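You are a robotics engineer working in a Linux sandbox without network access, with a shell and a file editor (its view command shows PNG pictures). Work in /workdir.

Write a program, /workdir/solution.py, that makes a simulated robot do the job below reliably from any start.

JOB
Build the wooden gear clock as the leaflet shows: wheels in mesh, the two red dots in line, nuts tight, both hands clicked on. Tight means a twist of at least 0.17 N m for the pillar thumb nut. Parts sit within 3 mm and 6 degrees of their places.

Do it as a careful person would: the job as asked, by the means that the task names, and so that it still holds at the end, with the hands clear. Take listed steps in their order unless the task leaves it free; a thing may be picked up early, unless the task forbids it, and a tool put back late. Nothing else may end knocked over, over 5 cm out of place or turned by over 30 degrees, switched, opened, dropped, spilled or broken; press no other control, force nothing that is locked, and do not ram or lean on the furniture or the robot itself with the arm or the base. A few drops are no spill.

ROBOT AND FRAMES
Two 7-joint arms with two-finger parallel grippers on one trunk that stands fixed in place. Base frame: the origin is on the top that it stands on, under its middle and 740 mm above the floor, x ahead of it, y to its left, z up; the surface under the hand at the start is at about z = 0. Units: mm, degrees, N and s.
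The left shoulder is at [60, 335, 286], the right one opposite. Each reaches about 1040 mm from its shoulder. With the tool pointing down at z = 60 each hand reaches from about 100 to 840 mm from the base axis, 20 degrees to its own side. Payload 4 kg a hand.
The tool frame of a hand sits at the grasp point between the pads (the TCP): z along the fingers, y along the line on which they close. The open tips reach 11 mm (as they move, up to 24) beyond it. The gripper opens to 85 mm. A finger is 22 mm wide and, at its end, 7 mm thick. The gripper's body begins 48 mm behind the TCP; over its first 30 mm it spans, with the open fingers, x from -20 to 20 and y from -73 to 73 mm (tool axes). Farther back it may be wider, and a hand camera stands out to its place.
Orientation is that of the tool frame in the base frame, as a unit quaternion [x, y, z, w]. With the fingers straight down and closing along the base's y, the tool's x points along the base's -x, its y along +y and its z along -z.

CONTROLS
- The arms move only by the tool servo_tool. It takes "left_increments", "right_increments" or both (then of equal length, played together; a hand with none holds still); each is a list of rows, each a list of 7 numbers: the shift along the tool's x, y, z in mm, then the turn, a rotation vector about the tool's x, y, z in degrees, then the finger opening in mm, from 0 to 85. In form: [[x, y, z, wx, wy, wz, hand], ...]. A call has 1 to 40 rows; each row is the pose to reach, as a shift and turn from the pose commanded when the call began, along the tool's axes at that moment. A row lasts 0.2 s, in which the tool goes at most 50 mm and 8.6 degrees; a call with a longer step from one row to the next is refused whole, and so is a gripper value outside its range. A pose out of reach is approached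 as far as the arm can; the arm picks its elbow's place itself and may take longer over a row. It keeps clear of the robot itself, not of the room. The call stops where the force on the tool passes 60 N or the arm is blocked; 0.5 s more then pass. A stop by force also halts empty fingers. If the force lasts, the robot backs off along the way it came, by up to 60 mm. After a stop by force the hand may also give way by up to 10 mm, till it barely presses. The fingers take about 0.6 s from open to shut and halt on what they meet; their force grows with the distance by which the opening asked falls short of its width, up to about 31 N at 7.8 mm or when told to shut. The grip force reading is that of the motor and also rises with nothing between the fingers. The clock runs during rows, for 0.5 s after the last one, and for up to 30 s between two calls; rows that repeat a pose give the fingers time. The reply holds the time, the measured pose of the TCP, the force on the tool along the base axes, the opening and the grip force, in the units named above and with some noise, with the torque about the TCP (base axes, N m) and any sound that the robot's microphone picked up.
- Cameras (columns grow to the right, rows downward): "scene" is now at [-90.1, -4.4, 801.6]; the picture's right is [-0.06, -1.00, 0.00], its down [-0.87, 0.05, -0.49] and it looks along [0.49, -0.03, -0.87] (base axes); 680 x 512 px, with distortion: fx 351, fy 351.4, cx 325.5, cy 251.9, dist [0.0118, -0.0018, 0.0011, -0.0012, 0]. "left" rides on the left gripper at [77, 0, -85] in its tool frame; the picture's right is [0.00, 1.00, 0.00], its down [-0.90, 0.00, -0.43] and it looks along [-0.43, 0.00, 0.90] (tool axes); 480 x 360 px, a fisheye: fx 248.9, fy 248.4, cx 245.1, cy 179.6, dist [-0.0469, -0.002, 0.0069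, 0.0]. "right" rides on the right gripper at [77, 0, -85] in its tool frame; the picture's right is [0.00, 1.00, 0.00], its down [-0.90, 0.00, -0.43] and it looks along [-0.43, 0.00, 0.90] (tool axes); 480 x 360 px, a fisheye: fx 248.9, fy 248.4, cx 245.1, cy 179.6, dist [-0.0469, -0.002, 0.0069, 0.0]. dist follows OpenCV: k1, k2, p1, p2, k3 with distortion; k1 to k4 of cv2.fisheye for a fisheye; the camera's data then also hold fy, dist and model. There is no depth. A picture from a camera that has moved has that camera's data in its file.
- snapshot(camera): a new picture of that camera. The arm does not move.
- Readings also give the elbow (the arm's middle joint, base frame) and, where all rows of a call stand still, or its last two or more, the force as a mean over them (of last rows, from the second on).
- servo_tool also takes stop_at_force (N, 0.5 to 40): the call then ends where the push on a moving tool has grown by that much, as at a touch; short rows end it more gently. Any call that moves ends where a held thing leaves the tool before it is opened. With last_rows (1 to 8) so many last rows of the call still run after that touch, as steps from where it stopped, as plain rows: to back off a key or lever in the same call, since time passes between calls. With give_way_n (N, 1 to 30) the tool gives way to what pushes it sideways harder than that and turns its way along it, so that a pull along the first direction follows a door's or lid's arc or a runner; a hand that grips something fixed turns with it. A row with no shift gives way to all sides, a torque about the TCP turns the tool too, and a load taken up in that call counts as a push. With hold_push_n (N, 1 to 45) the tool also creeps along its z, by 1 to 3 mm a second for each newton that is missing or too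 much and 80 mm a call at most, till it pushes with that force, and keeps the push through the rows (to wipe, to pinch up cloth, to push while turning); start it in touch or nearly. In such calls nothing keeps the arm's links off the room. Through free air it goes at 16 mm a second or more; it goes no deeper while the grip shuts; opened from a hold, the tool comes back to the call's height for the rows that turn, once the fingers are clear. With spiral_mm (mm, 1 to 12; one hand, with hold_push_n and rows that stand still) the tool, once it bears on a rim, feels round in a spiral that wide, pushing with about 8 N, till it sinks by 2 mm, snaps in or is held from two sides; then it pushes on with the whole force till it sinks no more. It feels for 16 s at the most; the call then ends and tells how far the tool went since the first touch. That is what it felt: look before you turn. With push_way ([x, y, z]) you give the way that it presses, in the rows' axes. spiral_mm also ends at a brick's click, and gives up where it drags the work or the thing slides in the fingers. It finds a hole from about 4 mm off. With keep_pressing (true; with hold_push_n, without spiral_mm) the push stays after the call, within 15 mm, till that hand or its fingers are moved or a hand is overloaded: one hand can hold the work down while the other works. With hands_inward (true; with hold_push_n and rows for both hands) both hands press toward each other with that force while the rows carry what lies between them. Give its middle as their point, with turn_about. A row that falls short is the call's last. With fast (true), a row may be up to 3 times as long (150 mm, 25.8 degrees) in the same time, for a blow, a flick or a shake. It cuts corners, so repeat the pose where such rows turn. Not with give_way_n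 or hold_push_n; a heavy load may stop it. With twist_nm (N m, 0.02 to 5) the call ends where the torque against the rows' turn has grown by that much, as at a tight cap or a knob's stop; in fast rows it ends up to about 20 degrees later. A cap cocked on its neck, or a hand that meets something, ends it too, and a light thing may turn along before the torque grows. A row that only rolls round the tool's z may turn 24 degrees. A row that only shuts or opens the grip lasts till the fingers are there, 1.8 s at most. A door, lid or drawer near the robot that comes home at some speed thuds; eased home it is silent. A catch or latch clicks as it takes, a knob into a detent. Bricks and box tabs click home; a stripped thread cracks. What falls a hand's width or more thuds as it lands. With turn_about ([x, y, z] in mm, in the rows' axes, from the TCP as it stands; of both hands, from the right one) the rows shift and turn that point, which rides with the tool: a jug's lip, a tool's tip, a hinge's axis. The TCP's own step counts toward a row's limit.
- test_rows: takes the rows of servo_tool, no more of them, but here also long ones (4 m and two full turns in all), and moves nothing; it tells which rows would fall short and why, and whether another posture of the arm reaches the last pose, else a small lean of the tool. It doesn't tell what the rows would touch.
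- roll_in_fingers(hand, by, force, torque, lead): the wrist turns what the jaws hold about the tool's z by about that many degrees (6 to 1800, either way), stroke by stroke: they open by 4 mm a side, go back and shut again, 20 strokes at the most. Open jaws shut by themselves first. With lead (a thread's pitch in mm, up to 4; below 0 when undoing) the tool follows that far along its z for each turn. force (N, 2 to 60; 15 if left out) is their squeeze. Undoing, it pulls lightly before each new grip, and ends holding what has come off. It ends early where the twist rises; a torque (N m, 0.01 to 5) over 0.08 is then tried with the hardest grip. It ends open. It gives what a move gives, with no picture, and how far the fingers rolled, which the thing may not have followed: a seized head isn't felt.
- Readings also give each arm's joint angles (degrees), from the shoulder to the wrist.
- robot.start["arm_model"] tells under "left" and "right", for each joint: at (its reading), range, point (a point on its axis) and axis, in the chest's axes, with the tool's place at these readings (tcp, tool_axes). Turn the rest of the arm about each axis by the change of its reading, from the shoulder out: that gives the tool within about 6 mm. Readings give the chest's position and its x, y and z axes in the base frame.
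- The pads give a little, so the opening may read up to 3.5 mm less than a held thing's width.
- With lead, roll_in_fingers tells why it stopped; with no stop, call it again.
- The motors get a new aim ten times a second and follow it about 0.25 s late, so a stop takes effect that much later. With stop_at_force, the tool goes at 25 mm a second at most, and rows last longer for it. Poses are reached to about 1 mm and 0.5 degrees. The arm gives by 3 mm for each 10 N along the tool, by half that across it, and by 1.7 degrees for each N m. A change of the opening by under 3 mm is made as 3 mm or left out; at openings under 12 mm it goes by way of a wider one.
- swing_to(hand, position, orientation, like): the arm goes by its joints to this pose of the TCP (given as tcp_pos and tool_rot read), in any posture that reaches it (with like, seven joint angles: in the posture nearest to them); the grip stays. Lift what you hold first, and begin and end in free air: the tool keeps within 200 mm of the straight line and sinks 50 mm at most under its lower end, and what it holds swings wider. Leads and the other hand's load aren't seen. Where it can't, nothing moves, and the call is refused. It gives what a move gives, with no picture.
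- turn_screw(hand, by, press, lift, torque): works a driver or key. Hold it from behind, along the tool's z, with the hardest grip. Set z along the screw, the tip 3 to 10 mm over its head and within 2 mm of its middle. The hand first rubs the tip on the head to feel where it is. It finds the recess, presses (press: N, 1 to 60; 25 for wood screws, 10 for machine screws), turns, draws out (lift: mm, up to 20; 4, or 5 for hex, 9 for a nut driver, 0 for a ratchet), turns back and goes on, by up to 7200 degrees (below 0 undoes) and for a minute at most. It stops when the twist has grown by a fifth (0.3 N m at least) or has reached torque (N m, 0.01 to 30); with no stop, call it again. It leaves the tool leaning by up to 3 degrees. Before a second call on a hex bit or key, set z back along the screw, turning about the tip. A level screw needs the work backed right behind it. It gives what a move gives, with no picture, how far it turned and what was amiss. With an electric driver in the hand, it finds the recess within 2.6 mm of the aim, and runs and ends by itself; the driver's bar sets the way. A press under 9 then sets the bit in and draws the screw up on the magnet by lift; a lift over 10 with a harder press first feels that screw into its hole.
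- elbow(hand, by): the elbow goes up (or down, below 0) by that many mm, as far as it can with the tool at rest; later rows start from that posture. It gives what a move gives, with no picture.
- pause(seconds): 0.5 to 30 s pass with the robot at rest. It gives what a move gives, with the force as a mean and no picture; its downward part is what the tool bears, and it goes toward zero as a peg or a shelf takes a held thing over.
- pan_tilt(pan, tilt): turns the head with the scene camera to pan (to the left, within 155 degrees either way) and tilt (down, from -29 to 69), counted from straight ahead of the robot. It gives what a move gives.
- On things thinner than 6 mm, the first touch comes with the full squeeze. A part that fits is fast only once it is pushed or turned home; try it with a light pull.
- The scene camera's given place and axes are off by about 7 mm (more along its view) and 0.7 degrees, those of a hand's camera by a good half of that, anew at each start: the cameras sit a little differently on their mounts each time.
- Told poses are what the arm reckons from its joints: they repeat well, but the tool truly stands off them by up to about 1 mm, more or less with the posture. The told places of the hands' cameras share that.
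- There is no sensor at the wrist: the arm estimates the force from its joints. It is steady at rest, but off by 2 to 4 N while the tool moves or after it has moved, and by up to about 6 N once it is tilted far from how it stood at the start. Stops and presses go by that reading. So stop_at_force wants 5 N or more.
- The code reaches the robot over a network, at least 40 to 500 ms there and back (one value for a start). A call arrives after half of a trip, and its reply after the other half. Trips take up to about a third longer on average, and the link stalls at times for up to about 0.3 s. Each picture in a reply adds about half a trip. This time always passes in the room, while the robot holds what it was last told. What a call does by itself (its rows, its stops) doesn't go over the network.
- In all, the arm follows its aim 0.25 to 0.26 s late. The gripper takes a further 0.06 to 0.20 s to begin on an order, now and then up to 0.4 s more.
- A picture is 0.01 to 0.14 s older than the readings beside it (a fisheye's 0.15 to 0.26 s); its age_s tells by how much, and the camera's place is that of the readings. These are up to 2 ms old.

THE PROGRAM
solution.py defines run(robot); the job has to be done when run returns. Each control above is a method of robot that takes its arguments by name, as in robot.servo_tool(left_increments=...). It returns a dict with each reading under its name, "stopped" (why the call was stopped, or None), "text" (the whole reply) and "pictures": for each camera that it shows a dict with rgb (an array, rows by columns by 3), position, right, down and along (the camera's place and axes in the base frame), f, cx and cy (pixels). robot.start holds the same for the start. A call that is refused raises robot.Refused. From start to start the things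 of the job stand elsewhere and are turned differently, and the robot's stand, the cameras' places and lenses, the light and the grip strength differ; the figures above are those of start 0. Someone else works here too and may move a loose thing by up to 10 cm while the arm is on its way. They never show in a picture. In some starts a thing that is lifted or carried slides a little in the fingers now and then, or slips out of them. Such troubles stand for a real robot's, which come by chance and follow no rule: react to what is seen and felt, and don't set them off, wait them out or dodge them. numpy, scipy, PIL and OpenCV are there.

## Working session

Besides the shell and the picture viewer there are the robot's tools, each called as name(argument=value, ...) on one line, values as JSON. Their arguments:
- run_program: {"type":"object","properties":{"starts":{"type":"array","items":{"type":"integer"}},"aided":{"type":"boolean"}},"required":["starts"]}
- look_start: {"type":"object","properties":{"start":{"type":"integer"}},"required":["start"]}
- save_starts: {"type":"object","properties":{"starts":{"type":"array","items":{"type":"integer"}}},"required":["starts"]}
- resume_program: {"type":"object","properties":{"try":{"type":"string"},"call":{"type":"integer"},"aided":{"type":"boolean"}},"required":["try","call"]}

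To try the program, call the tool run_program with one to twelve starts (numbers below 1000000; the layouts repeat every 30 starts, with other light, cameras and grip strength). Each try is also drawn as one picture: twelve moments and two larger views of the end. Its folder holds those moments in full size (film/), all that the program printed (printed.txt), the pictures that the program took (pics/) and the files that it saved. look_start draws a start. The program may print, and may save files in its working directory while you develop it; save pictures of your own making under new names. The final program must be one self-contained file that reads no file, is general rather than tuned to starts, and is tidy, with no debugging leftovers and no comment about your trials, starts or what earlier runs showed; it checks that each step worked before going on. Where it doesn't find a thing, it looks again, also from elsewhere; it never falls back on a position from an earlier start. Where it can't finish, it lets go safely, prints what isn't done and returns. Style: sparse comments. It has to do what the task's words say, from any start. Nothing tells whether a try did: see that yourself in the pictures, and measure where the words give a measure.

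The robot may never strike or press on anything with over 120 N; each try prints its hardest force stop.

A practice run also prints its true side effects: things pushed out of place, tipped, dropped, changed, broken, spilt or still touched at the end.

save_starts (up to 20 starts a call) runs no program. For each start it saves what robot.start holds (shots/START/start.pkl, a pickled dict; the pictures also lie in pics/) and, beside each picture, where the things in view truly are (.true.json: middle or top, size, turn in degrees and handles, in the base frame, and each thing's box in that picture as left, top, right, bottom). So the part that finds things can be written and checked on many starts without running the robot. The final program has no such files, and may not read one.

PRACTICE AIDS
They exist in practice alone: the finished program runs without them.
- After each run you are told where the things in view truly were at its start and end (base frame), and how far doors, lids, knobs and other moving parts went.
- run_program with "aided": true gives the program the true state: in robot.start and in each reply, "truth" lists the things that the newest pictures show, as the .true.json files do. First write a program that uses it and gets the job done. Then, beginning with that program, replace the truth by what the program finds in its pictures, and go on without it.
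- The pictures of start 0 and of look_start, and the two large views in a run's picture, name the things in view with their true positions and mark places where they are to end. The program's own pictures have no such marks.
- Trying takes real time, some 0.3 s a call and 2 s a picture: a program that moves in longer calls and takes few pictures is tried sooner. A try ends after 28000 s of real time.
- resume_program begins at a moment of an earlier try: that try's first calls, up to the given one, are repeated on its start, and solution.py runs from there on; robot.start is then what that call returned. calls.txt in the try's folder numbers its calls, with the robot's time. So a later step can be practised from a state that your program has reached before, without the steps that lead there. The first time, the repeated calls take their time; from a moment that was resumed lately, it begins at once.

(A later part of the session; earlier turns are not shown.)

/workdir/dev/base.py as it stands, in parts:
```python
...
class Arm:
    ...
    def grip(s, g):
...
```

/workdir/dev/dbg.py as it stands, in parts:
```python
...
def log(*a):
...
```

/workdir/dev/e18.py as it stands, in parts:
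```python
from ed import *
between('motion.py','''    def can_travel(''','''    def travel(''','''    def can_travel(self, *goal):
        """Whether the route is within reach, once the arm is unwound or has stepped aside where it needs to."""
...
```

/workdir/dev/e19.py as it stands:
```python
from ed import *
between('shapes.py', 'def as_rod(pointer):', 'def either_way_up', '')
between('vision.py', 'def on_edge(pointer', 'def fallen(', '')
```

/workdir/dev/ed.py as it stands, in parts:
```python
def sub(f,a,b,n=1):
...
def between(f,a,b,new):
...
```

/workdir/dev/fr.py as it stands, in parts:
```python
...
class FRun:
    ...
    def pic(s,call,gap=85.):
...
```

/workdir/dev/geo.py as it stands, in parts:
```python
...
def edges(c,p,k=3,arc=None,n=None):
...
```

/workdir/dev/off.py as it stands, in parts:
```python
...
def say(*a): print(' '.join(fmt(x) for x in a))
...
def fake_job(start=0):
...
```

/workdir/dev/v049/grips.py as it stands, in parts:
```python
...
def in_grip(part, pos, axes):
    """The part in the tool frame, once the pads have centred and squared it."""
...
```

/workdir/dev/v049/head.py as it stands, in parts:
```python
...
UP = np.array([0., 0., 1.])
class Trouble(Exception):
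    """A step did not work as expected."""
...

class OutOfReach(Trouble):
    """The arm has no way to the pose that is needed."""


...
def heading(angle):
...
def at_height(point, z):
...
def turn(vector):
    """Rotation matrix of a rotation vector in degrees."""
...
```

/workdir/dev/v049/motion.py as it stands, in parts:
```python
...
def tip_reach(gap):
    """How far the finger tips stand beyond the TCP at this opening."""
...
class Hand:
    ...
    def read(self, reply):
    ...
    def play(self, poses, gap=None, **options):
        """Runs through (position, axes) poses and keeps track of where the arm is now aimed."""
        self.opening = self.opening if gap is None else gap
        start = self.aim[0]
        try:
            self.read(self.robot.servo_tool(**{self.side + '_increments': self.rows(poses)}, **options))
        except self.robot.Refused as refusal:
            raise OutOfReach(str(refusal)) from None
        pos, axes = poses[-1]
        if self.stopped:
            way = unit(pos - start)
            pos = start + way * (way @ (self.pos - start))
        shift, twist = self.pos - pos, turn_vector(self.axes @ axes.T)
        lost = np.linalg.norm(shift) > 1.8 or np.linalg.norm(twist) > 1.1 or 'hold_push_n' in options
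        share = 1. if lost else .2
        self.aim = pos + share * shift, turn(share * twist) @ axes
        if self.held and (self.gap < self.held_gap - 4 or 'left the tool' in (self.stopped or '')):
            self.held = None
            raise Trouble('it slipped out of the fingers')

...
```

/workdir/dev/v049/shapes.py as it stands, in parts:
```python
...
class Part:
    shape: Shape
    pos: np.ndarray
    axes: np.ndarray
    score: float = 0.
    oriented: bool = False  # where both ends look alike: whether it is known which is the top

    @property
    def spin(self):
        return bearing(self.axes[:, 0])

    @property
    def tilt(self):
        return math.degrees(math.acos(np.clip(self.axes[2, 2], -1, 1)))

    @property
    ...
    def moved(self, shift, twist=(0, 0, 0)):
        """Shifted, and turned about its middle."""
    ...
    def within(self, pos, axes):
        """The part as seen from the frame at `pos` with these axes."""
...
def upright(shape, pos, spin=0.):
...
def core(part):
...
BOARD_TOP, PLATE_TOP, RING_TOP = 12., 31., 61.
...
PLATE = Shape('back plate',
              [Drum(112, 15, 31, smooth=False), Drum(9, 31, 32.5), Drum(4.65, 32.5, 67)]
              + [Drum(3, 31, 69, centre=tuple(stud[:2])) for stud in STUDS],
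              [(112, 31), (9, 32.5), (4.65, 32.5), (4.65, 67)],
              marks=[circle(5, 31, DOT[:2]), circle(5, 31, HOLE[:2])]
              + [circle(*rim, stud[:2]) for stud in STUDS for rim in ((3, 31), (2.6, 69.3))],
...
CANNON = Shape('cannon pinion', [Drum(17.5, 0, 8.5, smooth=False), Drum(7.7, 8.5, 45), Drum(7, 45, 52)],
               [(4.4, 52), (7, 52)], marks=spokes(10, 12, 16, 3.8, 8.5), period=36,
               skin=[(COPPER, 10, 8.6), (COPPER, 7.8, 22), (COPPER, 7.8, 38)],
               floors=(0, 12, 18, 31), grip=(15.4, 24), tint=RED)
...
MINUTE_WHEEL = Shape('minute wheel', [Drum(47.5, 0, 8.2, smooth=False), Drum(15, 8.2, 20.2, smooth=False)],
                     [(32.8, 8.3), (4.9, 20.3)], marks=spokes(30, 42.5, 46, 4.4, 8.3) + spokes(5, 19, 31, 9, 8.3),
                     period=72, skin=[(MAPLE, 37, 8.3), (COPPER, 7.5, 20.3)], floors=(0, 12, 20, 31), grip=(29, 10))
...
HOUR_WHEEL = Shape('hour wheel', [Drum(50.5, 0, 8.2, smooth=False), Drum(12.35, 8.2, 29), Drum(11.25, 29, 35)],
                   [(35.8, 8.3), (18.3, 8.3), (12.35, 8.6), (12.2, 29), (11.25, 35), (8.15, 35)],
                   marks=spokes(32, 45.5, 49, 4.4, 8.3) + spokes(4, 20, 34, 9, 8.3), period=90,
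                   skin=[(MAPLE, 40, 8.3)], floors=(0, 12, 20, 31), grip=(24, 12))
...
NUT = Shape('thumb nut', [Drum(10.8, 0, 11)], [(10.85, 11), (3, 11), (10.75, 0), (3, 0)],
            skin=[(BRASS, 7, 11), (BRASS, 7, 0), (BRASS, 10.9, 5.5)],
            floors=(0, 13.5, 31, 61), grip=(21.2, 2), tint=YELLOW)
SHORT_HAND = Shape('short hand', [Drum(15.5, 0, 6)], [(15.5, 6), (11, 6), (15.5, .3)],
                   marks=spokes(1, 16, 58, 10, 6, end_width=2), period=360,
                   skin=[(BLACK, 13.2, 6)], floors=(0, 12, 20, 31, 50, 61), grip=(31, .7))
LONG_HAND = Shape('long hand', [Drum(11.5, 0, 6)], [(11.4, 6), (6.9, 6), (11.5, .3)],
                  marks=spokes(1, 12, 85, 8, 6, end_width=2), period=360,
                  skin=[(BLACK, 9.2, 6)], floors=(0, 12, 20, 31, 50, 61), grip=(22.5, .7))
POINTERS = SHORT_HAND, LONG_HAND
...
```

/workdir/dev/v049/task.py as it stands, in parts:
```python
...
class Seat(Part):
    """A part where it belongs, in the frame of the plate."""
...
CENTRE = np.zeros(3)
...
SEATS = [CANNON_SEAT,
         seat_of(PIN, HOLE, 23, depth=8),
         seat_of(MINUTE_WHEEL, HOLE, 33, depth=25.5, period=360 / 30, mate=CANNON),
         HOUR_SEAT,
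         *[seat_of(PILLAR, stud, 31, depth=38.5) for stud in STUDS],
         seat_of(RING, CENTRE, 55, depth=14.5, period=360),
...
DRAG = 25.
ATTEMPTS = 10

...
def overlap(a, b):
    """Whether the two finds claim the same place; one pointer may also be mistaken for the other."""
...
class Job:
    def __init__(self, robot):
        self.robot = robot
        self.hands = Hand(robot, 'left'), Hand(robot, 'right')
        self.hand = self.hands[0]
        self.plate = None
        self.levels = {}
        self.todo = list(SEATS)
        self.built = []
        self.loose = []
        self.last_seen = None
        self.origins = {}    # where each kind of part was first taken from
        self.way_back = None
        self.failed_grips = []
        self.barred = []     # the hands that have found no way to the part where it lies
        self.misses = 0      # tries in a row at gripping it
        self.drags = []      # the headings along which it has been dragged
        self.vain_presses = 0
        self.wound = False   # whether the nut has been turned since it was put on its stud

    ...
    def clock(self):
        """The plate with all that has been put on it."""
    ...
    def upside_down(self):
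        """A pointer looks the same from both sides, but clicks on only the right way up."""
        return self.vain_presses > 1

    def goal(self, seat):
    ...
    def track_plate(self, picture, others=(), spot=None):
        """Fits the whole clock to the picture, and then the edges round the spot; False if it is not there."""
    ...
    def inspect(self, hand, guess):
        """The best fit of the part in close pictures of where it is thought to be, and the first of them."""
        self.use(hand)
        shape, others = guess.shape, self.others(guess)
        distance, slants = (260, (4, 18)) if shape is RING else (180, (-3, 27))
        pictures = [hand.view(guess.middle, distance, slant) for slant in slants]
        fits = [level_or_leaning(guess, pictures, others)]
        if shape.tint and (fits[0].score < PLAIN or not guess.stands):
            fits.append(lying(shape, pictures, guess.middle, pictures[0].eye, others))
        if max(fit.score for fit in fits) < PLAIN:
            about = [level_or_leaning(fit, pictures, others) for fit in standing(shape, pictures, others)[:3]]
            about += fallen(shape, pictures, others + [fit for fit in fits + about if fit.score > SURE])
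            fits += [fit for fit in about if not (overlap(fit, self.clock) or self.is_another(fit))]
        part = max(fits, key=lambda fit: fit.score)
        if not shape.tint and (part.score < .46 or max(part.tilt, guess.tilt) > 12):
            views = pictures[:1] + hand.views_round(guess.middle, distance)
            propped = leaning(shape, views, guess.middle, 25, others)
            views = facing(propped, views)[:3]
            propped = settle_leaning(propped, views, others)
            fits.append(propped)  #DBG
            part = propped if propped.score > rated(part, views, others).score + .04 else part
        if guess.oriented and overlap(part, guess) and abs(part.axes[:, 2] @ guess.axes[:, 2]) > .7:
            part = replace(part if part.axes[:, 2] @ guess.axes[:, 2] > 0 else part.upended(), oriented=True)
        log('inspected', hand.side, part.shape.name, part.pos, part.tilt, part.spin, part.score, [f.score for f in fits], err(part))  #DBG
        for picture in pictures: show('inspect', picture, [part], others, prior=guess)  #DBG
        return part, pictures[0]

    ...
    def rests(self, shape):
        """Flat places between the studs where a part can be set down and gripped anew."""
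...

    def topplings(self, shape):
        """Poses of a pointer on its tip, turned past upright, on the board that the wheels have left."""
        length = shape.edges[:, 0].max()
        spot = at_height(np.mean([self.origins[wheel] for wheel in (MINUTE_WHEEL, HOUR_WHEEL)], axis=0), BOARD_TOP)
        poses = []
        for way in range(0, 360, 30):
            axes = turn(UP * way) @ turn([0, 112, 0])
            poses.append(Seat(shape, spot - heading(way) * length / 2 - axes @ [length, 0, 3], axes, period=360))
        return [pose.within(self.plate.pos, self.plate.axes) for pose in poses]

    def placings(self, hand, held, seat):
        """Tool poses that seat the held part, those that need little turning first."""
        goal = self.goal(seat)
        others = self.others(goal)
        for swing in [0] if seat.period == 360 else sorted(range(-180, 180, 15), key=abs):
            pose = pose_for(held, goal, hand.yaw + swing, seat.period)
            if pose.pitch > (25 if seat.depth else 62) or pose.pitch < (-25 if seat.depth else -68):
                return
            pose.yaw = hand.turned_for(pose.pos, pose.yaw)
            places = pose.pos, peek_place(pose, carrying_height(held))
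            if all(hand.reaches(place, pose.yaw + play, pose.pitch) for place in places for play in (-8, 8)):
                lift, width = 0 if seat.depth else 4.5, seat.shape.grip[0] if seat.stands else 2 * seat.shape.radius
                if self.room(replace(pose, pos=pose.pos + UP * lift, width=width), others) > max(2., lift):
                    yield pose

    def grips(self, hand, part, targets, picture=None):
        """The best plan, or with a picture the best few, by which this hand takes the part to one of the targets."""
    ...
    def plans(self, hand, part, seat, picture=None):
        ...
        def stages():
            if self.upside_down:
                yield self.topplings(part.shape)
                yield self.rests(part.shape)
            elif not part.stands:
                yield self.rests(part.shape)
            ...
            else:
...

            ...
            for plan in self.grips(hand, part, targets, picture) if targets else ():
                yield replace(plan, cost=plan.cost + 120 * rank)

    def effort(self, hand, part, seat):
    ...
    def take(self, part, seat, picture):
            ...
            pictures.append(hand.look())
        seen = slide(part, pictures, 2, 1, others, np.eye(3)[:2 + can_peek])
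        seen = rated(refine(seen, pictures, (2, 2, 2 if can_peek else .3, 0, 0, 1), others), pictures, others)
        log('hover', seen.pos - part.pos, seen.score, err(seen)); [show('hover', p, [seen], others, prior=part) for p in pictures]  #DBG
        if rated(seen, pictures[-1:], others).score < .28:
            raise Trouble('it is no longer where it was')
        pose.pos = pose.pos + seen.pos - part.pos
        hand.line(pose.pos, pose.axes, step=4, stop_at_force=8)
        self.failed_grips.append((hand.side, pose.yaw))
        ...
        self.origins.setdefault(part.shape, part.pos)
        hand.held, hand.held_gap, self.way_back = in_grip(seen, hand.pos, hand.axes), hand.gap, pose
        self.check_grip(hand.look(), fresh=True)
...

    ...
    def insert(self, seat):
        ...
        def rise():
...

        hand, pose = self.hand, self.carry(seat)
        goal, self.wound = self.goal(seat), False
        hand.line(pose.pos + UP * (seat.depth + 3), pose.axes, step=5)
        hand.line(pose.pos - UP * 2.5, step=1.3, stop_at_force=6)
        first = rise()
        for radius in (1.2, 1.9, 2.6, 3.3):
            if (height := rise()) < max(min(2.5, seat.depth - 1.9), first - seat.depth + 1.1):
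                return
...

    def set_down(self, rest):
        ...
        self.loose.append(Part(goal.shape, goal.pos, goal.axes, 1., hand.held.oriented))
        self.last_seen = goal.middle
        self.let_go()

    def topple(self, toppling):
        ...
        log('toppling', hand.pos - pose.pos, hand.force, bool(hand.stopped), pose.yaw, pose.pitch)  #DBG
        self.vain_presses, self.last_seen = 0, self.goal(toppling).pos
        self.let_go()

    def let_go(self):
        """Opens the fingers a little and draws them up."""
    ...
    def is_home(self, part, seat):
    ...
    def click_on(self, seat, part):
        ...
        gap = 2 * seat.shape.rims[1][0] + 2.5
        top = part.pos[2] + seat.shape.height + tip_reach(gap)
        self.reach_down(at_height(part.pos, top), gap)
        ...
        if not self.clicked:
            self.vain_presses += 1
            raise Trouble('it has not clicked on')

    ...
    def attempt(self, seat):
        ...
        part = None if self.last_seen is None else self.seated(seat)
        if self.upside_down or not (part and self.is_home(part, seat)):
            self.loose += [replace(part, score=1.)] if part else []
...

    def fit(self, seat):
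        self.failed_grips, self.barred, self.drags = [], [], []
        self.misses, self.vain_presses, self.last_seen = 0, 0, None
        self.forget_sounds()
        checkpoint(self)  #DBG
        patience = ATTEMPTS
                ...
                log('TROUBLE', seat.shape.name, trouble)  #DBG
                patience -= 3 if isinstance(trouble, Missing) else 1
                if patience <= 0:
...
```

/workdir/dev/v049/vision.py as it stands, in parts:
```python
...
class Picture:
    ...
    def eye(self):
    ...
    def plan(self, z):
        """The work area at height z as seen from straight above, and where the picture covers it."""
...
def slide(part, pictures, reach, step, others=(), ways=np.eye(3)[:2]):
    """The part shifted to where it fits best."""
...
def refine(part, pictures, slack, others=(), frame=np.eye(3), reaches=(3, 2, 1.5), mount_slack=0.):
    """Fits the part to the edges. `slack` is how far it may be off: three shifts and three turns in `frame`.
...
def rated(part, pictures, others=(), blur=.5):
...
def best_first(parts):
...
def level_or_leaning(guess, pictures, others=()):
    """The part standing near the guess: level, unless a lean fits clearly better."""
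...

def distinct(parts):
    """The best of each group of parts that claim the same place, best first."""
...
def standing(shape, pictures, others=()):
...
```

```bash
cd /workdir; python3 - <<'E'
import glob,re
for f in sorted(glob.glob('runs/0[34]*/log.txt')):
    L=open(f).read().splitlines(); cur=None
    for i,l in enumerate(L):
        if ' inspected ' in l: cur=l if ' hand [' in l else None
        if cur and ' hover ' in l:
            nxt=[]
            for m in L[i+1:]:
                if ' inspected ' in m or 'DONE' in m: break
                nxt.append(m)
            z=float(re.search(r'hand \[\S+ \S+ (\S+)\]',cur).group(1))
            cl=[re.search(r'closed (\S+) \[\S+ \S+ (\S+)\]',m).groups() for m in nxt if ' closed ' in m]
            dz=float(re.search(r'hover \[\S+ \S+ (\S+)\]',l).group(1))
            if not 14<z<26: continue
            ih=[re.search(r'ERR\[\S+ \S+ (\S+)\] (T\d+)',m).groups() for m in nxt if 'in hand' in m and 'ERR' in m]
            rs=[re.search(r'rise \[\S+ \S+ (\S+)\]',m).group(1) for m in nxt if ' rise ' in m]
            print(f[5:17],cur.split()[4],'z %.1f'%(z+dz),cl,ih,rs[1:],'DROP' if any('DROP' in m for m in nxt) else '',[m.split('hand',1)[1][:22] for m in nxt if 'TROUBLE' in m][:1])
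E
```

```text
030_start31/ short z 21.1 [('30.7', '-0.01')] [('1.10', 'T0'), ('0.70', 'T0'), ('1.30', 'T0')] ['-0.65']  []
030_start31/ long z 21.4 [('21.3', '0.01')] [('1.40', 'T0'), ('1.20', 'T0'), ('2.10', 'T0')] []  []
030_start34/ short z 20.9 [('30.8', '0.04')] [('0.90', 'T0'), ('1.00', 'T0'), ('1.20', 'T0')] []  []
030_start34/ long z 19.6 [('21.2', '-0.28')] [('-0.40', 'T0'), ('-0.70', 'T0'), ('-0.60', 'T0')] ['3.92', '-0.78']  []
030_start38/ short z 21.3 [('30.8', '0.66')] [('1.30', 'T0'), ('1.10', 'T0'), ('1.80', 'T0')] []  []
030_start38/ long z 21.8 [('21.3', '-0.42')] [('1.90', 'T0'), ('2.00', 'T0'), ('1.50', 'T0')] ['1.15']  []
030_start43/ short z 19.7 [('30.7', '0.20')] [('-0.30', 'T0'), ('-0.10', 'T0'), ('-0.40', 'T0')] []  []
030_start43/ long z 18.7 [('21.1', '-0.19')] [('-1.30', 'T0'), ('-1.50', 'T0'), ('-1.50', 'T0')] []  []
030_start47/ short z 21.0 [('30.7', '-0.01')] [('1.00', 'T0'), ('1.00', 'T0'), ('1.20', 'T0')] ['0.87']  []
030_start47/ long z 20.6 [('21.2', '0.07')] [('0.70', 'T0'), ('0.20', 'T0'), ('0.50', 'T0')] []  []
030_start53/ short z 18.6 [('30.7', '0.31')] [('-1.40', 'T0'), ('-1.60', 'T0'), ('-1.60', 'T0')] []  [' it slipped out of the']
030_start53/ short z 14.1 [] [] []  [' it is no longer where']
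030_start55/ short z 21.8 [('30.8', '-0.42')] [('1.70', 'T0')] []  []
030_start56/ short z 20.3 [('30.8', '-0.10')] [('0.30', 'T0'), ('0.80', 'T0'), ('0.30', 'T0')] []  []
030_start56/ long z 20.1 [('21.2', '0.38')] [('0.10', 'T0'), ('-0.20', 'T0'), ('-0.00', 'T0')] []  []
030_start63/ short z 19.9 [('30.8', '-0.39')] [('-0.00', 'T0')] []  [' it slipped out of the']
030_start63/ short z 20.9 [('30.8', '-0.36')] [('1.00', 'T1'), ('1.10', 'T1'), ('0.20', 'T1')] []  []
030_start63/ long z 21.0 [('21.3', '0.44')] [('1.00', 'T0'), ('1.40', 'T0'), ('1.30', 'T0')] ['1.02']  []
031_start45/ short z 20.8 [('30.8', '0.04')] [('0.80', 'T0')] [] DROP [' it slipped out of the']
031_start45/ long z 21.1 [('21.1', '0.03')] [('1.00', 'T0')] [] DROP [' it slipped out of the']
031_start45/ long z 18.2 [] [] []  [' the fingers came down']
031_start45/ long z 18.7 [('21.8', '1.04')] [('2.60', 'T43')] []  []
031_start70/ short z 20.8 [('30.8', '-0.21')] [('0.80', 'T0'), ('0.80', 'T0'), ('1.10', 'T0')] ['4.55', '0.95']  []
031_start70/ long z 20.5 [('21.2', '-0.44')] [('0.50', 'T0'), ('0.50', 'T0'), ('0.40', 'T0')] ['4.62', '0.32']  []
031_start73/ short z 20.7 [('30.8', '0.28')] [('0.70', 'T0'), ('0.10', 'T0')] [] DROP [' it slipped out of the']
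031_start73/ long z 19.2 [('21.2', '0.82')] [('-0.80', 'T0')] [] DROP [' it slipped out of the']
031_start73/ long z 24.6 [('21.2', '0.78')] [('3.60', 'T5'), ('3.30', 'T5'), ('3.80', 'T5')] ['6.07', '5.57', '0.57']  []
031_start78/ short z 21.1 [('30.8', '0.65')] [('1.00', 'T0'), ('0.80', 'T0')] [] DROP [' it slipped out of the']
031_start78/ long z 22.7 [('13.5', '3.64')] [] []  [' the fingers did not c']
031_start78/ long z 22.1 [('21.2', '-0.21')] [('2.20', 'T0'), ('3.90', 'T2'), ('4.00', 'T3')] ['7.49', '6.99', '6.79', '2.09']  []
031_start83/ short z 21.1 [('30.7', '-0.25')] [('1.10', 'T0')] [] DROP [' it slipped out of the']
031_start83/ long z 21.7 [('21.2', '0.16')] [('1.70', 'T0')] [] DROP [' it slipped out of the']
031_start83/ long z 14.9 [('21.2', '-0.01')] [('4.00', 'T2'), ('3.90', 'T2'), ('4.20', 'T2')] ['2.78', '2.38']  []
031_start91/ short z 19.3 [('30.7', '0.51')] [('-0.70', 'T0'), ('-0.40', 'T1')] [] DROP [' it slipped out of the']
040_start122 short z 21.0 [('30.8', '-0.13')] [] ['1.48']  []
040_start122 long z 21.3 [('21.2', '-0.53')] [] ['6.33', '6.33', '6.23', '1.43']  []
040_start126 short z 20.8 [('30.8', '0.06')] [] ['0.87']  []
040_start126 long z 20.6 [('21.3', '-0.13')] [] ['0.91']  []
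040_start127 short z 20.3 [('30.8', '0.56')] [] ['0.66']  []
040_start127 long z 20.9 [('21.1', '-0.13')] [] ['5.90', '5.90', '5.60', '5.90', '1.00']  []
040_start129 short z 20.5 [('30.8', '0.14')] [] ['0.74']  []
040_start129 long z 18.8 [('21.3', '0.01')] [] ['-0.89']  []
040_start134 short z 21.4 [('30.8', '-0.28')] [] ['5.82', '1.42']  []
040_start134 long z 22.3 [('21.1', '0.48')] [] ['7.00', '6.98', '7.00', '7.09', '7.09']  [' it does not go onto i']
040_start136 short z 21.9 [('30.9', '-0.01')] [] ['1.77']  []
040_start136 long z 22.7 [('21.2', '-0.07')] [] []  [' it slipped out of the']
040_start139 short z 21.4 [('30.7', '0.41')] [] ['1.46']  []
040_start139 long z 22.3 [('21.3', '0.13')] [] ['7.50', '7.20', '6.50', '5.80', '1.60']  []
040_start141 short z 21.0 [('30.8', '0.18')] [] ['4.71', '0.41']  []
040_start141 long z 21.1 [('21.2', '-0.04')] [] ['1.17']  []
040_start142 short z 21.4 [('30.7', '-0.08')] [] ['2.58', '-0.22']  []
040_start142 long z 21.6 [('21.1', '0.64')] [] ['6.21', '5.50', '5.30', '4.70', '4.41']  [' it does not go onto i']
041_start151 short z 20.9 [('30.7', '0.56')] [('0.80', 'T0')] [] DROP [' it slipped out of the']
041_start151 short z 14.6 [('30.7', '0.27')] [('2.50', 'T0'), ('2.60', 'T1'), ('2.40', 'T0')] ['1.81']  []
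041_start151 long z 21.1 [('21.1', '-0.08')] [('1.10', 'T0'), ('1.10', 'T0'), ('1.50', 'T0')] ['4.50', '0.40']  []
041_start154 short z 19.2 [('30.9', '-0.36')] [('-0.90', 'T0')] [] DROP [' it slipped out of the']
041_start160 short z 20.7 [('30.9', '-0.15')] [('0.70', 'T0'), ('0.50', 'T0')] [] DROP [' it slipped out of the']
041_start167 short z 20.2 [('30.7', '0.57')] [('0.00', 'T0'), ('-0.10', 'T0'), ('-0.30', 'T0')] [] DROP [' it slipped out of the']
041_start167 long z 18.9 [('21.2', '0.20')] [('-1.10', 'T0')] [] DROP [' it slipped out of the']
041_start168 short z 21.3 [('30.7', '0.60')] [('1.30', 'T0')] [] DROP [' it slipped out of the']
041_start168 long z 22.0 [('21.1', '-0.26')] [('2.00', 'T0')] []  [' it slipped out of the']
041_start175 short z 18.6 [('30.8', '0.63')] [('-1.40', 'T0')] [] DROP [' it slipped out of the']
043_start190 short z 20.9 [('30.7', '-0.10')] [('0.90', 'T0'), ('0.70', 'T0'), ('0.60', 'T0')] ['1.65']  []
```

```bash
cd /workdir/dev; cat > t61.py <<'E'
from off import *
import time
def mk(start,pos,spin,org):
    job=fake_job(start%30); job.plate=upright(PLATE,pos,spin); job.levels={'left':-.8,'right':-.8}
    job.built=[upright(t.shape,at_height(t.pos,RING_TOP if t.shape is NUT else t.pos[2]-(t.shape in POINTERS)),t.spin) for t in SEATS[:12]]; job.todo=SEATS[12:]
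    job.origins={s:np.array([*o,20.]) for s,o in zip((MINUTE_WHEEL,HOUR_WHEEL,CANNON),org)}; job.vain_presses=9
    return job
cases={229:([264.7,-59,-.8],-4.5,[(233,252),(354,258),(350,148)]),232:([338.8,2.7,-.8],-27,[(287,294),(408,282),(387,173)]),227:([293,88,-.8],88,[(283,393),(404,405),(405,295)])}
if __name__=='__main__':
  for st,c in cases.items():
    job=mk(st,*c); seat=SEATS[12]
    for t in [seat]+job.rests(LONG_HAND):
        part=job.goal(t); part=Part(part.shape,part.pos,part.axes); out=[]
        for h in job.hands:
            t0=time.time(); p=job.grips(h,part,job.topplings(LONG_HAND))
            out.append((h.side,[(round(q.cost),round(q.pose.pitch),round(q.pose.yaw)) for q in p],round(time.time()-t0,1)))
        say(st,part.pos,part.spin,out)
E
cat > t62.py <<'E'
import sys
from fr import *
run,k=sys.argv[1],int(sys.argv[2]); R=FRun(run)
for c in map(int,sys.argv[3:]):
    seat=SEATS[k]; p=R.pic(c,2*seat.shape.rims[1][0]+2.5); j=R.job(k,p.hand.side)
    cl=max((refine(slide(j.clock.moved(0,UP*a),[p],16,1.5),[p],(3,3,0,0,0,2),reaches=(5,3,2,1.5)) for a in range(-36,13,4)),key=lambda q:q.score); j.plate=replace(cl,shape=PLATE)
    g=j.goal(seat); j.track_plate(p,[g]); a=j.plate; g=j.goal(seat)
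    hub=refine(slide(core(g),[p],2,.5),[p],(1.5,1.5,0,0,0,0),reaches=(2,1.5))
    j.track_plate(p,[g],CENTRE)
    say(run,c,'near',(j.plate.pos-a.pos)@p.tool[1],'hub',(hub.pos-g.pos)@p.tool[1],hub.score)
E
(python3 t61.py > /tmp/o1 2>&1 & (python3 t62.py 049_start228 11 824 903; python3 t62.py 049_start232 12 858 885; python3 t62.py 049_start229 12 1070 1190) | grep near > /tmp/o2; wait); cat /tmp/o1 /tmp/o2
```

```text
229 [264.7 -59.0 79.2] -64.5 [[left [] 0.10] [right [[91 48 -64]] 0.20]]
229 [355.7 -42.1 60.2] 100.5 [[left [] 0.20] [right [[99 48 -260]] 0.20]]
229 [355.7 -42.1 60.2] -79.5 [[left [[100 48 280]] 0.20] [right [[93 48 -80]] 0.20]]
229 [233.8 -146.2 60.2] -19.5 [[left [[97 48 -20]] 0.20] [right [[95 48 -20]] 0.20]]
229 [233.8 -146.2 60.2] 160.5 [[left [] 0.20] [right [[97 48 -200]] 0.20]]
232 [338.8 2.70 79.2] -87.0 [[left [[97 48 273]] 0.20] [right [[90 48 -87]] 0.20]]
232 [429.3 -16.5 60.2] 78.0 [[left [[93 48 78]] 0.20] [right [[100 48 -282]] 0.20]]
232 [429.3 -16.5 60.2] -102.0 [[left [[99 48 258]] 0.20] [right [] 0.20]]
232 [276.9 -66.0 60.2] -42.0 [[left [] 0.20] [right [[94 48 -42]] 0.30]]
232 [276.9 -66.0 60.2] 138.0 [[left [] 0.20] [right [[97 48 -222]] 0.20]]
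227 [293.0 88.0 79.2] 28.0 [[left [[92 48 28]] 0.20] [right [[94 48 28]] 0.20]]
227 [272.2 178.1 60.2] -167.0 [[left [[96 48 193]] 0.10] [right [] 0.20]]
227 [272.2 178.1 60.2] 13.0 [[left [] 0.20] [right [[96 48 13]] 0.20]]
227 [381.5 61.0 60.2] 73.0 [[left [[93 48 73]] 0.20] [right [[100 48 -287]] 0.20]]
227 [381.5 61.0 60.2] -107.0 [[left [[99 48 253]] 0.20] [right [] 0.20]]
049_start228 824 near [-0.29 -0.28 -0.00] hub [2.41 1.71 0.01] 0.48
049_start228 903 near [-0.60 -0.29 -0.00] hub [-0.12 -2.11 -0.01] 0.65
049_start232 858 near [-0.00 0.00 0.00] hub [-0.38 0.02 -0.00] 0.28
049_start232 885 near [-0.00 0.00 0.00] hub [-0.19 -0.74 -0.00] 0.32
049_start229 1070 near [-0.00 -0.00 -0.00] hub [0.34 0.65 0.00] 0.48
049_start229 1190 near [0.00 0.00 0.00] hub [1.17 0.35 -0.00] 0.47
```

```bash
cd /workdir/dev; python3 cs.py 049_start229 1250 1652 2 9 .4; cp ../v/a.png ../v/a229.png; python3 cs.py 049_start232 1335 1421 1 9 .4; python3 - <<'E'
import cv2,numpy as np
cv2.imwrite('/workdir/v/a.png',np.vstack([cv2.imread('/workdir/v/a229.png'),cv2.imread('/workdir/v/a.png')]))
E
sed -n 1222,1232p ../runs/049_start229/calls.txt | awk '{printf "%s:%s ", $1,substr($4,1,4)}'; sed -n 1255,1420p ../runs/049_start229/calls.txt | awk '{printf "%s", substr($4,1,2)=="te"?"T":substr($4,1,2)=="se"?"m":substr($4,1,2)=="sn"?"["$1"]":""}'
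```

```text
39 331 331
16 284 284
1222:snap 1223:test 1224:test 1225:serv 1226:paus 1227:snap 1228:serv 1229:paus 1230:snap 1231:serv 1232:serv [1255]Tm[1259]Tm[1263]TmTm[1269]Tm[1273]TTm[1278]m[1281]mm[1285]mTTm[1291]mmmmmTm[1300]Tm[1304]TTm[1309]m[1312]mm[1316]mTTm[1322]mmmmmTm[1331]Tm[1335]TTm[1340]m[1343]mm[1347]mTTm[1353]mmmmmTm[1362]Tm[1366]TTm[1371]m[1374]mm[1378]mTTm[1384]mmmmmTm[1393]Tm[1397]TTm[1402]m[1405]mm[1409]mTTm[1415]mmmmm
```

View /workdir/v/a.png

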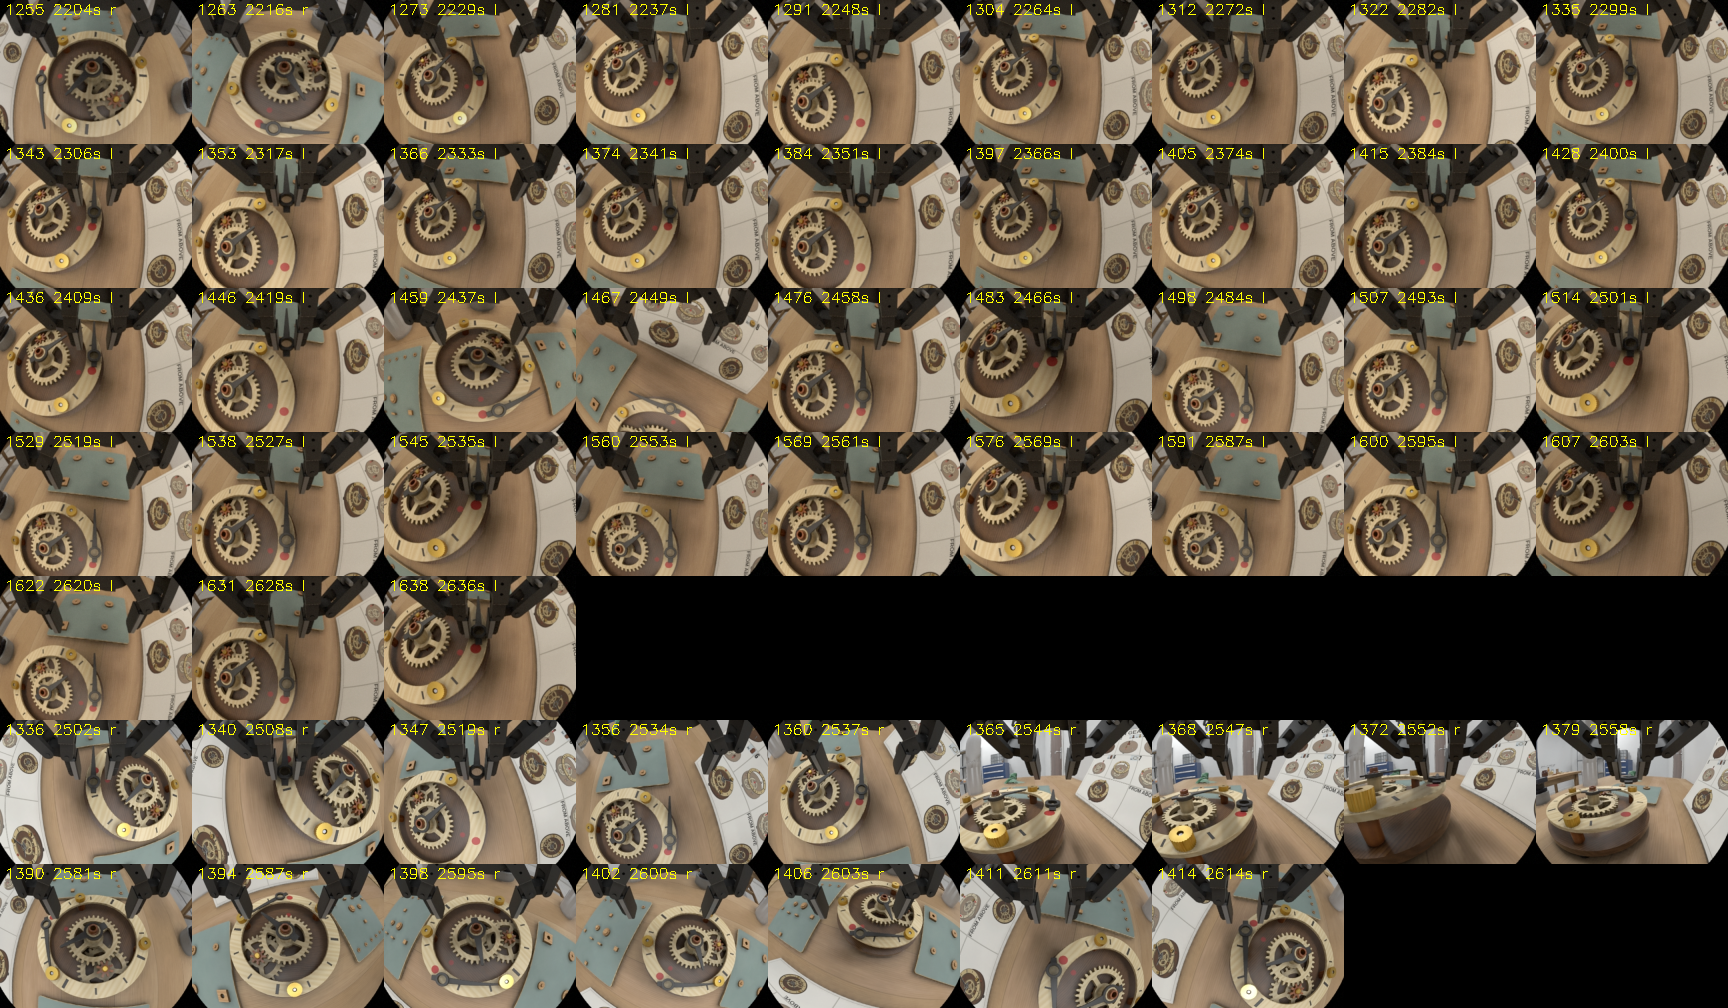

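```bash
cd /workdir/dev; cat > e20.py <<'E'
from ed import *
sub('head.py', '''class OutOfReach(Trouble):''', '''class Dropped(Trouble):
    """A part has left the fingers."""


class OutOfReach(Trouble):''')
sub('motion.py', "raise Trouble('it slipped out of the fingers')", "raise Dropped('it slipped out of the fingers')")
sub('shapes.py', '''whether it is known which is the top
''', '''whether it is known which is the top
    grounded: bool = False  # whether its height is known from what it lies on
''')
sub('vision.py', '''def distinct(parts):''', '''def on_floor(part, pictures, level, others=()):
    """The part at the height of what it lies flat on, which a plain black face tells only roughly."""
    floor = level + min(part.shape.floors, key=lambda z: abs(level + z + 1.5 - part.pos[2]))
    if part.tilt > 5 or abs(floor - part.pos[2]) > 5:
        return part
    ray = part.pos - pictures[0].eye
    flat = upright(part.shape, part.pos + ray * (floor - part.pos[2]) / ray[2], part.spin)
    flat = rated(refine(flat, pictures, (2, 2, 0, 0, 0, 2), others), pictures, others)
    fits = flat.score > rated(part, pictures, others).score - .1
    return replace(flat, score=max(flat.score, part.score), grounded=True) if fits else part


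def distinct(parts):''')
T = 'task.py'
sub(T, 'ATTEMPTS = 10', 'ATTEMPTS = 13')
sub(T, '''        self.vain_presses = 0
        self.wound''', '''        self.set_downs = 0
        self.dropped = False
        self.vain_presses = 0
        self.jammed = False  # whether the pointer has been pressed in vain where it sits
        self.wound''')
sub(T, '''        return self.vain_presses > 1
''', '''        return self.vain_presses > (1 if self.dropped else 3)
''')
sub(T, '''        if guess.oriented and overlap(part, guess)''', '''        if shape in POINTERS and not self.misses:
            part = on_floor(part, pictures, self.plate.pos[2], others)
        if guess.oriented and overlap(part, guess)''')
between(T, '    def topplings(self, shape):', '    def placings(', '''    def topplings(self, shape, hand):
        """Poses of a pointer on its tip, turned past upright, in the middle of the emptied wheel rack; for the nearer hand."""
        length, poses = shape.edges[:, 0].max(), []
        spot = at_height((self.origins[MINUTE_WHEEL] + self.origins[CANNON]) / 2, BOARD_TOP)
        for way in range(0, 360, 15) if hand.sign * spot[1] >= 0 else ():
            axes = turn(UP * way) @ turn([0, 112, 0])
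            poses.append(Seat(shape, spot - heading(way) * length / 2 - axes @ [length, 0, 3], axes, period=360))
        return [pose.within(self.plate.pos, self.plate.axes) for pose in poses]

    def rests_for_toppling(self, shape):
        """Rests from which a pointer can be taken to be toppled, with another one first each time."""
        ways = [(hand, poses) for hand in self.hands if (poses := self.topplings(shape, hand))]
        rests = self.rests(shape)
        rests = [rest for rest in rests if any(self.grips(hand, self.goal(rest), poses) for hand, poses in ways)] or rests
        first = self.set_downs % len(rests)
        return rests[first:] + rests[:first]

''')
sub(T, '''                yield self.topplings(part.shape)
                yield self.rests(part.shape)
''', '''                yield self.topplings(part.shape, hand)
                yield self.rests_for_toppling(part.shape)
                yield self.rests(part.shape)
''')
sub(T, 'cost=plan.cost + 120 * rank)', 'cost=plan.cost + (350 if self.upside_down else 120) * rank)')
sub(T, '''        seen = slide(part, pictures, 2, 1, others, np.eye(3)[:2 + can_peek])
        seen = rated(refine(seen, pictures, (2, 2, 2 if can_peek else .3, 0, 0, 1), others), pictures, others)
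''', '''        fit_height = can_peek and not part.grounded
        seen = slide(part, pictures, 2, 1, others, np.eye(3)[:2 + fit_height])
        seen = rated(refine(seen, pictures, (2, 2, 2 if fit_height else .3 * (not part.grounded), 0, 0, 1), others), pictures, others)
''')
sub(T, '''        seen = rated(refine(seen, pictures, (2, 2, 2 if fit_height else .3 * (not part.grounded), 0, 0, 1), others), pictures, others)
''', '''        slack = 2, 2, 0 if part.grounded else 2 if can_peek else .3, 0, 0, 1
        seen = rated(refine(seen, pictures, slack, others), pictures, others)
''')
sub(T, '''        fit_height = can_peek and not part.grounded
        seen = slide(part, pictures, 2, 1, others, np.eye(3)[:2 + fit_height])
''', '''        seen = slide(part, pictures, 2, 1, others, np.eye(3)[:2 + (can_peek and not part.grounded)])
''')
sub(T, '''        pose.pos = pose.pos + seen.pos - part.pos
''', '''        pose.pos = pose.pos + seen.pos - part.pos - UP * .8 * (part.grounded and plan.target.depth > 0)
''')
sub(T, "hand.held, hand.held_gap, self.way_back = in_grip(seen, hand.pos, hand.axes), hand.gap, pose",
       "hand.held, hand.held_gap, self.way_back = in_grip(replace(seen, grounded=False), hand.pos, hand.axes), hand.gap, pose")
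sub(T, "goal, self.wound = self.goal(seat), False", "goal, self.wound, self.jammed = self.goal(seat), False, False")
sub(T, "< max(min(2.5, seat.depth - 1.9), first - seat.depth + 1.1):", "< max(2.5 if seat.depth > 5 else 1.2, first - seat.depth + 1.1):")
sub(T, '''        self.last_seen = goal.middle
        self.let_go()''', '''        self.last_seen = goal.middle
        self.set_downs += 1
        self.let_go()''')
sub(T, "self.vain_presses, self.last_seen = 0, self.goal(toppling).pos", "self.vain_presses, self.dropped, self.last_seen = 0, True, self.goal(toppling).pos")
sub(T, "top = part.pos[2] + seat.shape.height + tip_reach(gap)", "top = self.goal(seat).pos[2] + seat.shape.height + tip_reach(gap)")
sub(T, '''            self.vain_presses += 1
''', '''            self.vain_presses, self.jammed = self.vain_presses + 1, True
''')
sub(T, "if self.upside_down or not (part and self.is_home(part, seat)):", "if self.jammed or not (part and self.is_home(part, seat)):")
sub(T, '''        self.misses, self.vain_presses, self.last_seen = 0, 0, None
''', '''        self.misses, self.vain_presses, self.last_seen = 0, 0, None
        self.dropped = self.jammed = False
''')
sub(T, '''                patience -= 3 if''', '''                self.dropped |= isinstance(trouble, Dropped)
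                patience -= 3 if''')
E
python3 e20.py && cat > t63.py <<'E'
from t61 import *
for st,c in cases.items():
    job=mk(st,*c); seat=SEATS[12]
    for shape,seat in ((LONG_HAND,SEATS[12]),(SHORT_HAND,SEATS[11])):
        if shape is SHORT_HAND: job.built.pop()
        t0=time.time(); rs=job.rests_for_toppling(shape); say(st,shape.name,[(job.goal(r).pos,round(job.goal(r).spin)) for r in rs],time.time()-t0)
        for t in [seat]+rs[:1]:
            part=job.goal(t); part=Part(part.shape,part.pos,part.axes); t0=time.time()
            say('   effort',[round(job.effort(h,part,seat)) for h in job.hands],time.time()-t0)
E
cat > t64.py <<'E'
import sys
from fr import *
run=sys.argv[1]; R=FRun(run)
snaps=sorted(R.files)
for k,c in zip(sys.argv[2::2],sys.argv[3::2]):
    k,c=int(k),int(c); shape=SEATS[k].shape; i=snaps.index(c); P=[R.pic(x) for x in snaps[i-1:i+1]]; H=[R.pic(x,shape.grip[0]+10) for x in snaps[i+1:i+3]]
    g=best_first(standing(shape,P))[0]; part=level_or_leaning(g,P); f=on_floor(part,P,R.levels[P[0].hand.side])
    a=rated(refine(slide(part,H,2,1,(),np.eye(3)),H,(2,2,2,0,0,1)),H); b=rated(refine(slide(f,H,2,1),H,(2,2,0,0,0,1)),H)
    say('R',run,shape.name,part.pos,part.tilt,part.score,'->',f.pos,f.grounded,rated(f,P).score,'hover',a.pos,a.score,b.pos,b.score)
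E
(python3 t63.py > /tmp/o1 2>&1 & (python3 t64.py 049_start228 11 793; python3 t64.py 049_start232 12 821) 2>&1 | grep -v "^left\|^right" > /tmp/o2; wait); cat /tmp/o1 /tmp/o2
```

```text
229 long hand [[[355.7 -42.1 60.2] -80] [[233.8 -146.2 60.2] -19]] 1.70
   effort [390 382] 3.64
   effort [140 393] 2.14
229 short hand [[[355.7 -42.1 60.2] -80] [[233.8 -146.2 60.2] -19]] 1.49
   effort [125 380] 1.89
   effort [134 385] 1.87
232 long hand [[[429.3 -16.5 60.2] 78] [[429.3 -16.5 60.2] -102]] 1.55
   effort [133 389] 2.09
   effort [135 406] 2.05
232 short hand [[[429.3 -16.5 60.2] 78] [[429.3 -16.5 60.2] -102]] 1.31
   effort [126 391] 1.77
   effort [130 399] 1.68
227 long hand [[[272.2 178.1 60.2] -167] [[381.5 61.0 60.2] 73] [[381.5 61.0 60.2] -107]] 1.45
   effort [121 397] 1.94
   effort [118 407] 1.69
227 short hand [[[272.2 178.1 60.2] -167] [[381.5 61.0 60.2] 73] [[381.5 61.0 60.2] -107]] 1.27
   effort [118 395] 1.42
   effort [113 399] 1.50
R 049_start228 short hand [308.8 -299.0 20.7] 0.00 0.58 -> [308.8 -299.1 19.2] True 0.58 hover [310.3 -299.6 20.5] 0.51 [309.5 -299.6 19.2] 0.51
R 049_start232 long hand [372.4 -299.2 21.0] 0.00 0.56 -> [372.6 -299.8 19.1] True 0.56 hover [372.7 -299.7 20.7] 0.54 [371.5 -300.0 19.1] 0.54
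```

```bash
cd /workdir/dev; cat > e21.py <<'E'
from ed import *
T = 'task.py'
sub(T, "in_grip(replace(seen, grounded=False), hand.pos, hand.axes)", "in_grip(seen, hand.pos, hand.axes)")
sub(T, "        first = rise()\n", "        first, margin = rise(), 1.2 if seat.shape is NUT or hand.held.grounded else 2.5\n")
sub(T, "< max(2.5 if seat.depth > 5 else 1.2, first - seat.depth + 1.1):", "< max(margin, first - seat.depth + 1.1):")
E
python3 e21.py; python3 mk.py final; python3 lint.py | grep -v "unused local"; mkdir -p v051; cp head.py shapes.py vision.py motion.py grips.py task.py v051/; cp ../solution.py v051/final.py; diff v049/final.py v051/final.py | grep "^[<>]" | cut -c1-150; grep -n "Seat(\|Part(" ../solution.py | cut -c1-150
```

```text
1974 lines
unused param part in others
unused def run
unused def __post_init__
unused name run
unknown attrs set()
max line 131
> class Dropped(Trouble):
>     """A part has left the fingers."""
> 
> 
>     grounded: bool = False  # whether its height is known from what it lies on
> def on_floor(part, pictures, level, others=()):
>     """The part at the height of what it lies flat on, which a plain black face tells only roughly."""
>     floor = level + min(part.shape.floors, key=lambda z: abs(level + z + 1.5 - part.pos[2]))
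>     if part.tilt > 5 or abs(floor - part.pos[2]) > 5:
>         return part
>     ray = part.pos - pictures[0].eye
>     flat = upright(part.shape, part.pos + ray * (floor - part.pos[2]) / ray[2], part.spin)
>     flat = rated(refine(flat, pictures, (2, 2, 0, 0, 0, 2), others), pictures, others)
>     fits = flat.score > rated(part, pictures, others).score - .1
>     return replace(flat, score=max(flat.score, part.score), grounded=True) if fits else part
> 
> 
<             raise Trouble('it slipped out of the fingers')
>             raise Dropped('it slipped out of the fingers')
< ATTEMPTS = 10
> ATTEMPTS = 13
>         self.set_downs = 0
>         self.dropped = False
>         self.jammed = False  # whether the pointer has been pressed in vain where it sits
<         return self.vain_presses > 1
>         return self.vain_presses > (1 if self.dropped else 3)
>         if shape in POINTERS and not self.misses:
>             part = on_floor(part, pictures, self.plate.pos[2], others)
<     def topplings(self, shape):
<         """Poses of a pointer on its tip, turned past upright, on the board that the wheels have left."""
<         length = shape.edges[:, 0].max()
<         spot = at_height(np.mean([self.origins[wheel] for wheel in (MINUTE_WHEEL, HOUR_WHEEL)], axis=0), BOARD_TOP)
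<         poses = []
<         for way in range(0, 360, 30):
>     def topplings(self, shape, hand):
>         """Poses of a pointer on its tip, turned past upright, in the middle of the emptied wheel rack; for the nearer hand."""
>         length, poses = shape.edges[:, 0].max(), []
>         spot = at_height((self.origins[MINUTE_WHEEL] + self.origins[CANNON]) / 2, BOARD_TOP)
>         for way in range(0, 360, 15) if hand.sign * spot[1] >= 0 else ():
>     def rests_for_toppling(self, shape):
>         """Rests from which a pointer can be taken to be toppled, with another one first each time."""
>         ways = [(hand, poses) for hand in self.hands if (poses := self.topplings(shape, hand))]
>         rests = self.rests(shape)
>         rests = [rest for rest in rests if any(self.grips(hand, self.goal(rest), poses) for hand, poses in ways)] or rests
>         first = self.set_downs % len(rests)
>         return rests[first:] + rests[:first]
> 
<                 yield self.topplings(part.shape)
>                 yield self.topplings(part.shape, hand)
>                 yield self.rests_for_toppling(part.shape)
<                 yield replace(plan, cost=plan.cost + 120 * rank)
>                 yield replace(plan, cost=plan.cost + (350 if self.upside_down else 120) * rank)
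<         seen = slide(part, pictures, 2, 1, others, np.eye(3)[:2 + can_peek])
<         seen = rated(refine(seen, pictures, (2, 2, 2 if can_peek else .3, 0, 0, 1), others), pictures, others)
>         seen = slide(part, pictures, 2, 1, others, np.eye(3)[:2 + (can_peek and not part.grounded)])
>         slack = 2, 2, 0 if part.grounded else 2 if can_peek else .3, 0, 0, 1
>         seen = rated(refine(seen, pictures, slack, others), pictures, others)
<         pose.pos = pose.pos + seen.pos - part.pos
>         pose.pos = pose.pos + seen.pos - part.pos - UP * .8 * (part.grounded and plan.target.depth > 0)
<         goal, self.wound = self.goal(seat), False
>         goal, self.wound, self.jammed = self.goal(seat), False, False
<         first = rise()
>         first, margin = rise(), 1.2 if seat.shape is NUT or hand.held.grounded else 2.5
<             if (height := rise()) < max(min(2.5, seat.depth - 1.9), first - seat.depth + 1.1):
>             if (height := rise()) < max(margin, first - seat.depth + 1.1):
>         self.set_downs += 1
<         self.vain_presses, self.last_seen = 0, self.goal(toppling).pos
>         self.vain_presses, self.dropped, self.last_seen = 0, True, self.goal(toppling).pos
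<         top = part.pos[2] + seat.shape.height + tip_reach(gap)
>         top = self.goal(seat).pos[2] + seat.shape.height + tip_reach(gap)
<             self.vain_presses += 1
>             self.vain_presses, self.jammed = self.vain_presses + 1, True
<         if self.upside_down or not (part and self.is_home(part, seat)):
>         if self.jammed or not (part and self.is_home(part, seat)):
>         self.dropped = self.jammed = False
>                 self.dropped |= isinstance(trouble, Dropped)
210:    return Part(shape, np.array(pos, float), turn([0, 0, spin]))
430:        return Part(PADS, *self.tool[:2])
674:            guesses.append((slide(Part(plain, middle - axes[:, 2] * shape.height / 2, axes), views, 9, 1.5, others), views))
1151:class Seat(Part):
1159:    return Seat(shape, at_height(spot, z), turn(UP * spin), **traits)
1201:    part = Part(shape, goal.pos + UP * goal.depth / 2, goal.axes)
1439:            laid = Seat(shape, rest.pos, turn(UP * angle) @ turn([0, shape.lying_tilt, 0]), oriented=True, period=360)
1451:            poses.append(Seat(shape, spot - heading(way) * length / 2 - axes @ [length, 0, 3], axes, period=360))
1692:        self.loose.append(Part(goal.shape, goal.pos, goal.axes, 1., hand.held.oriented))
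```

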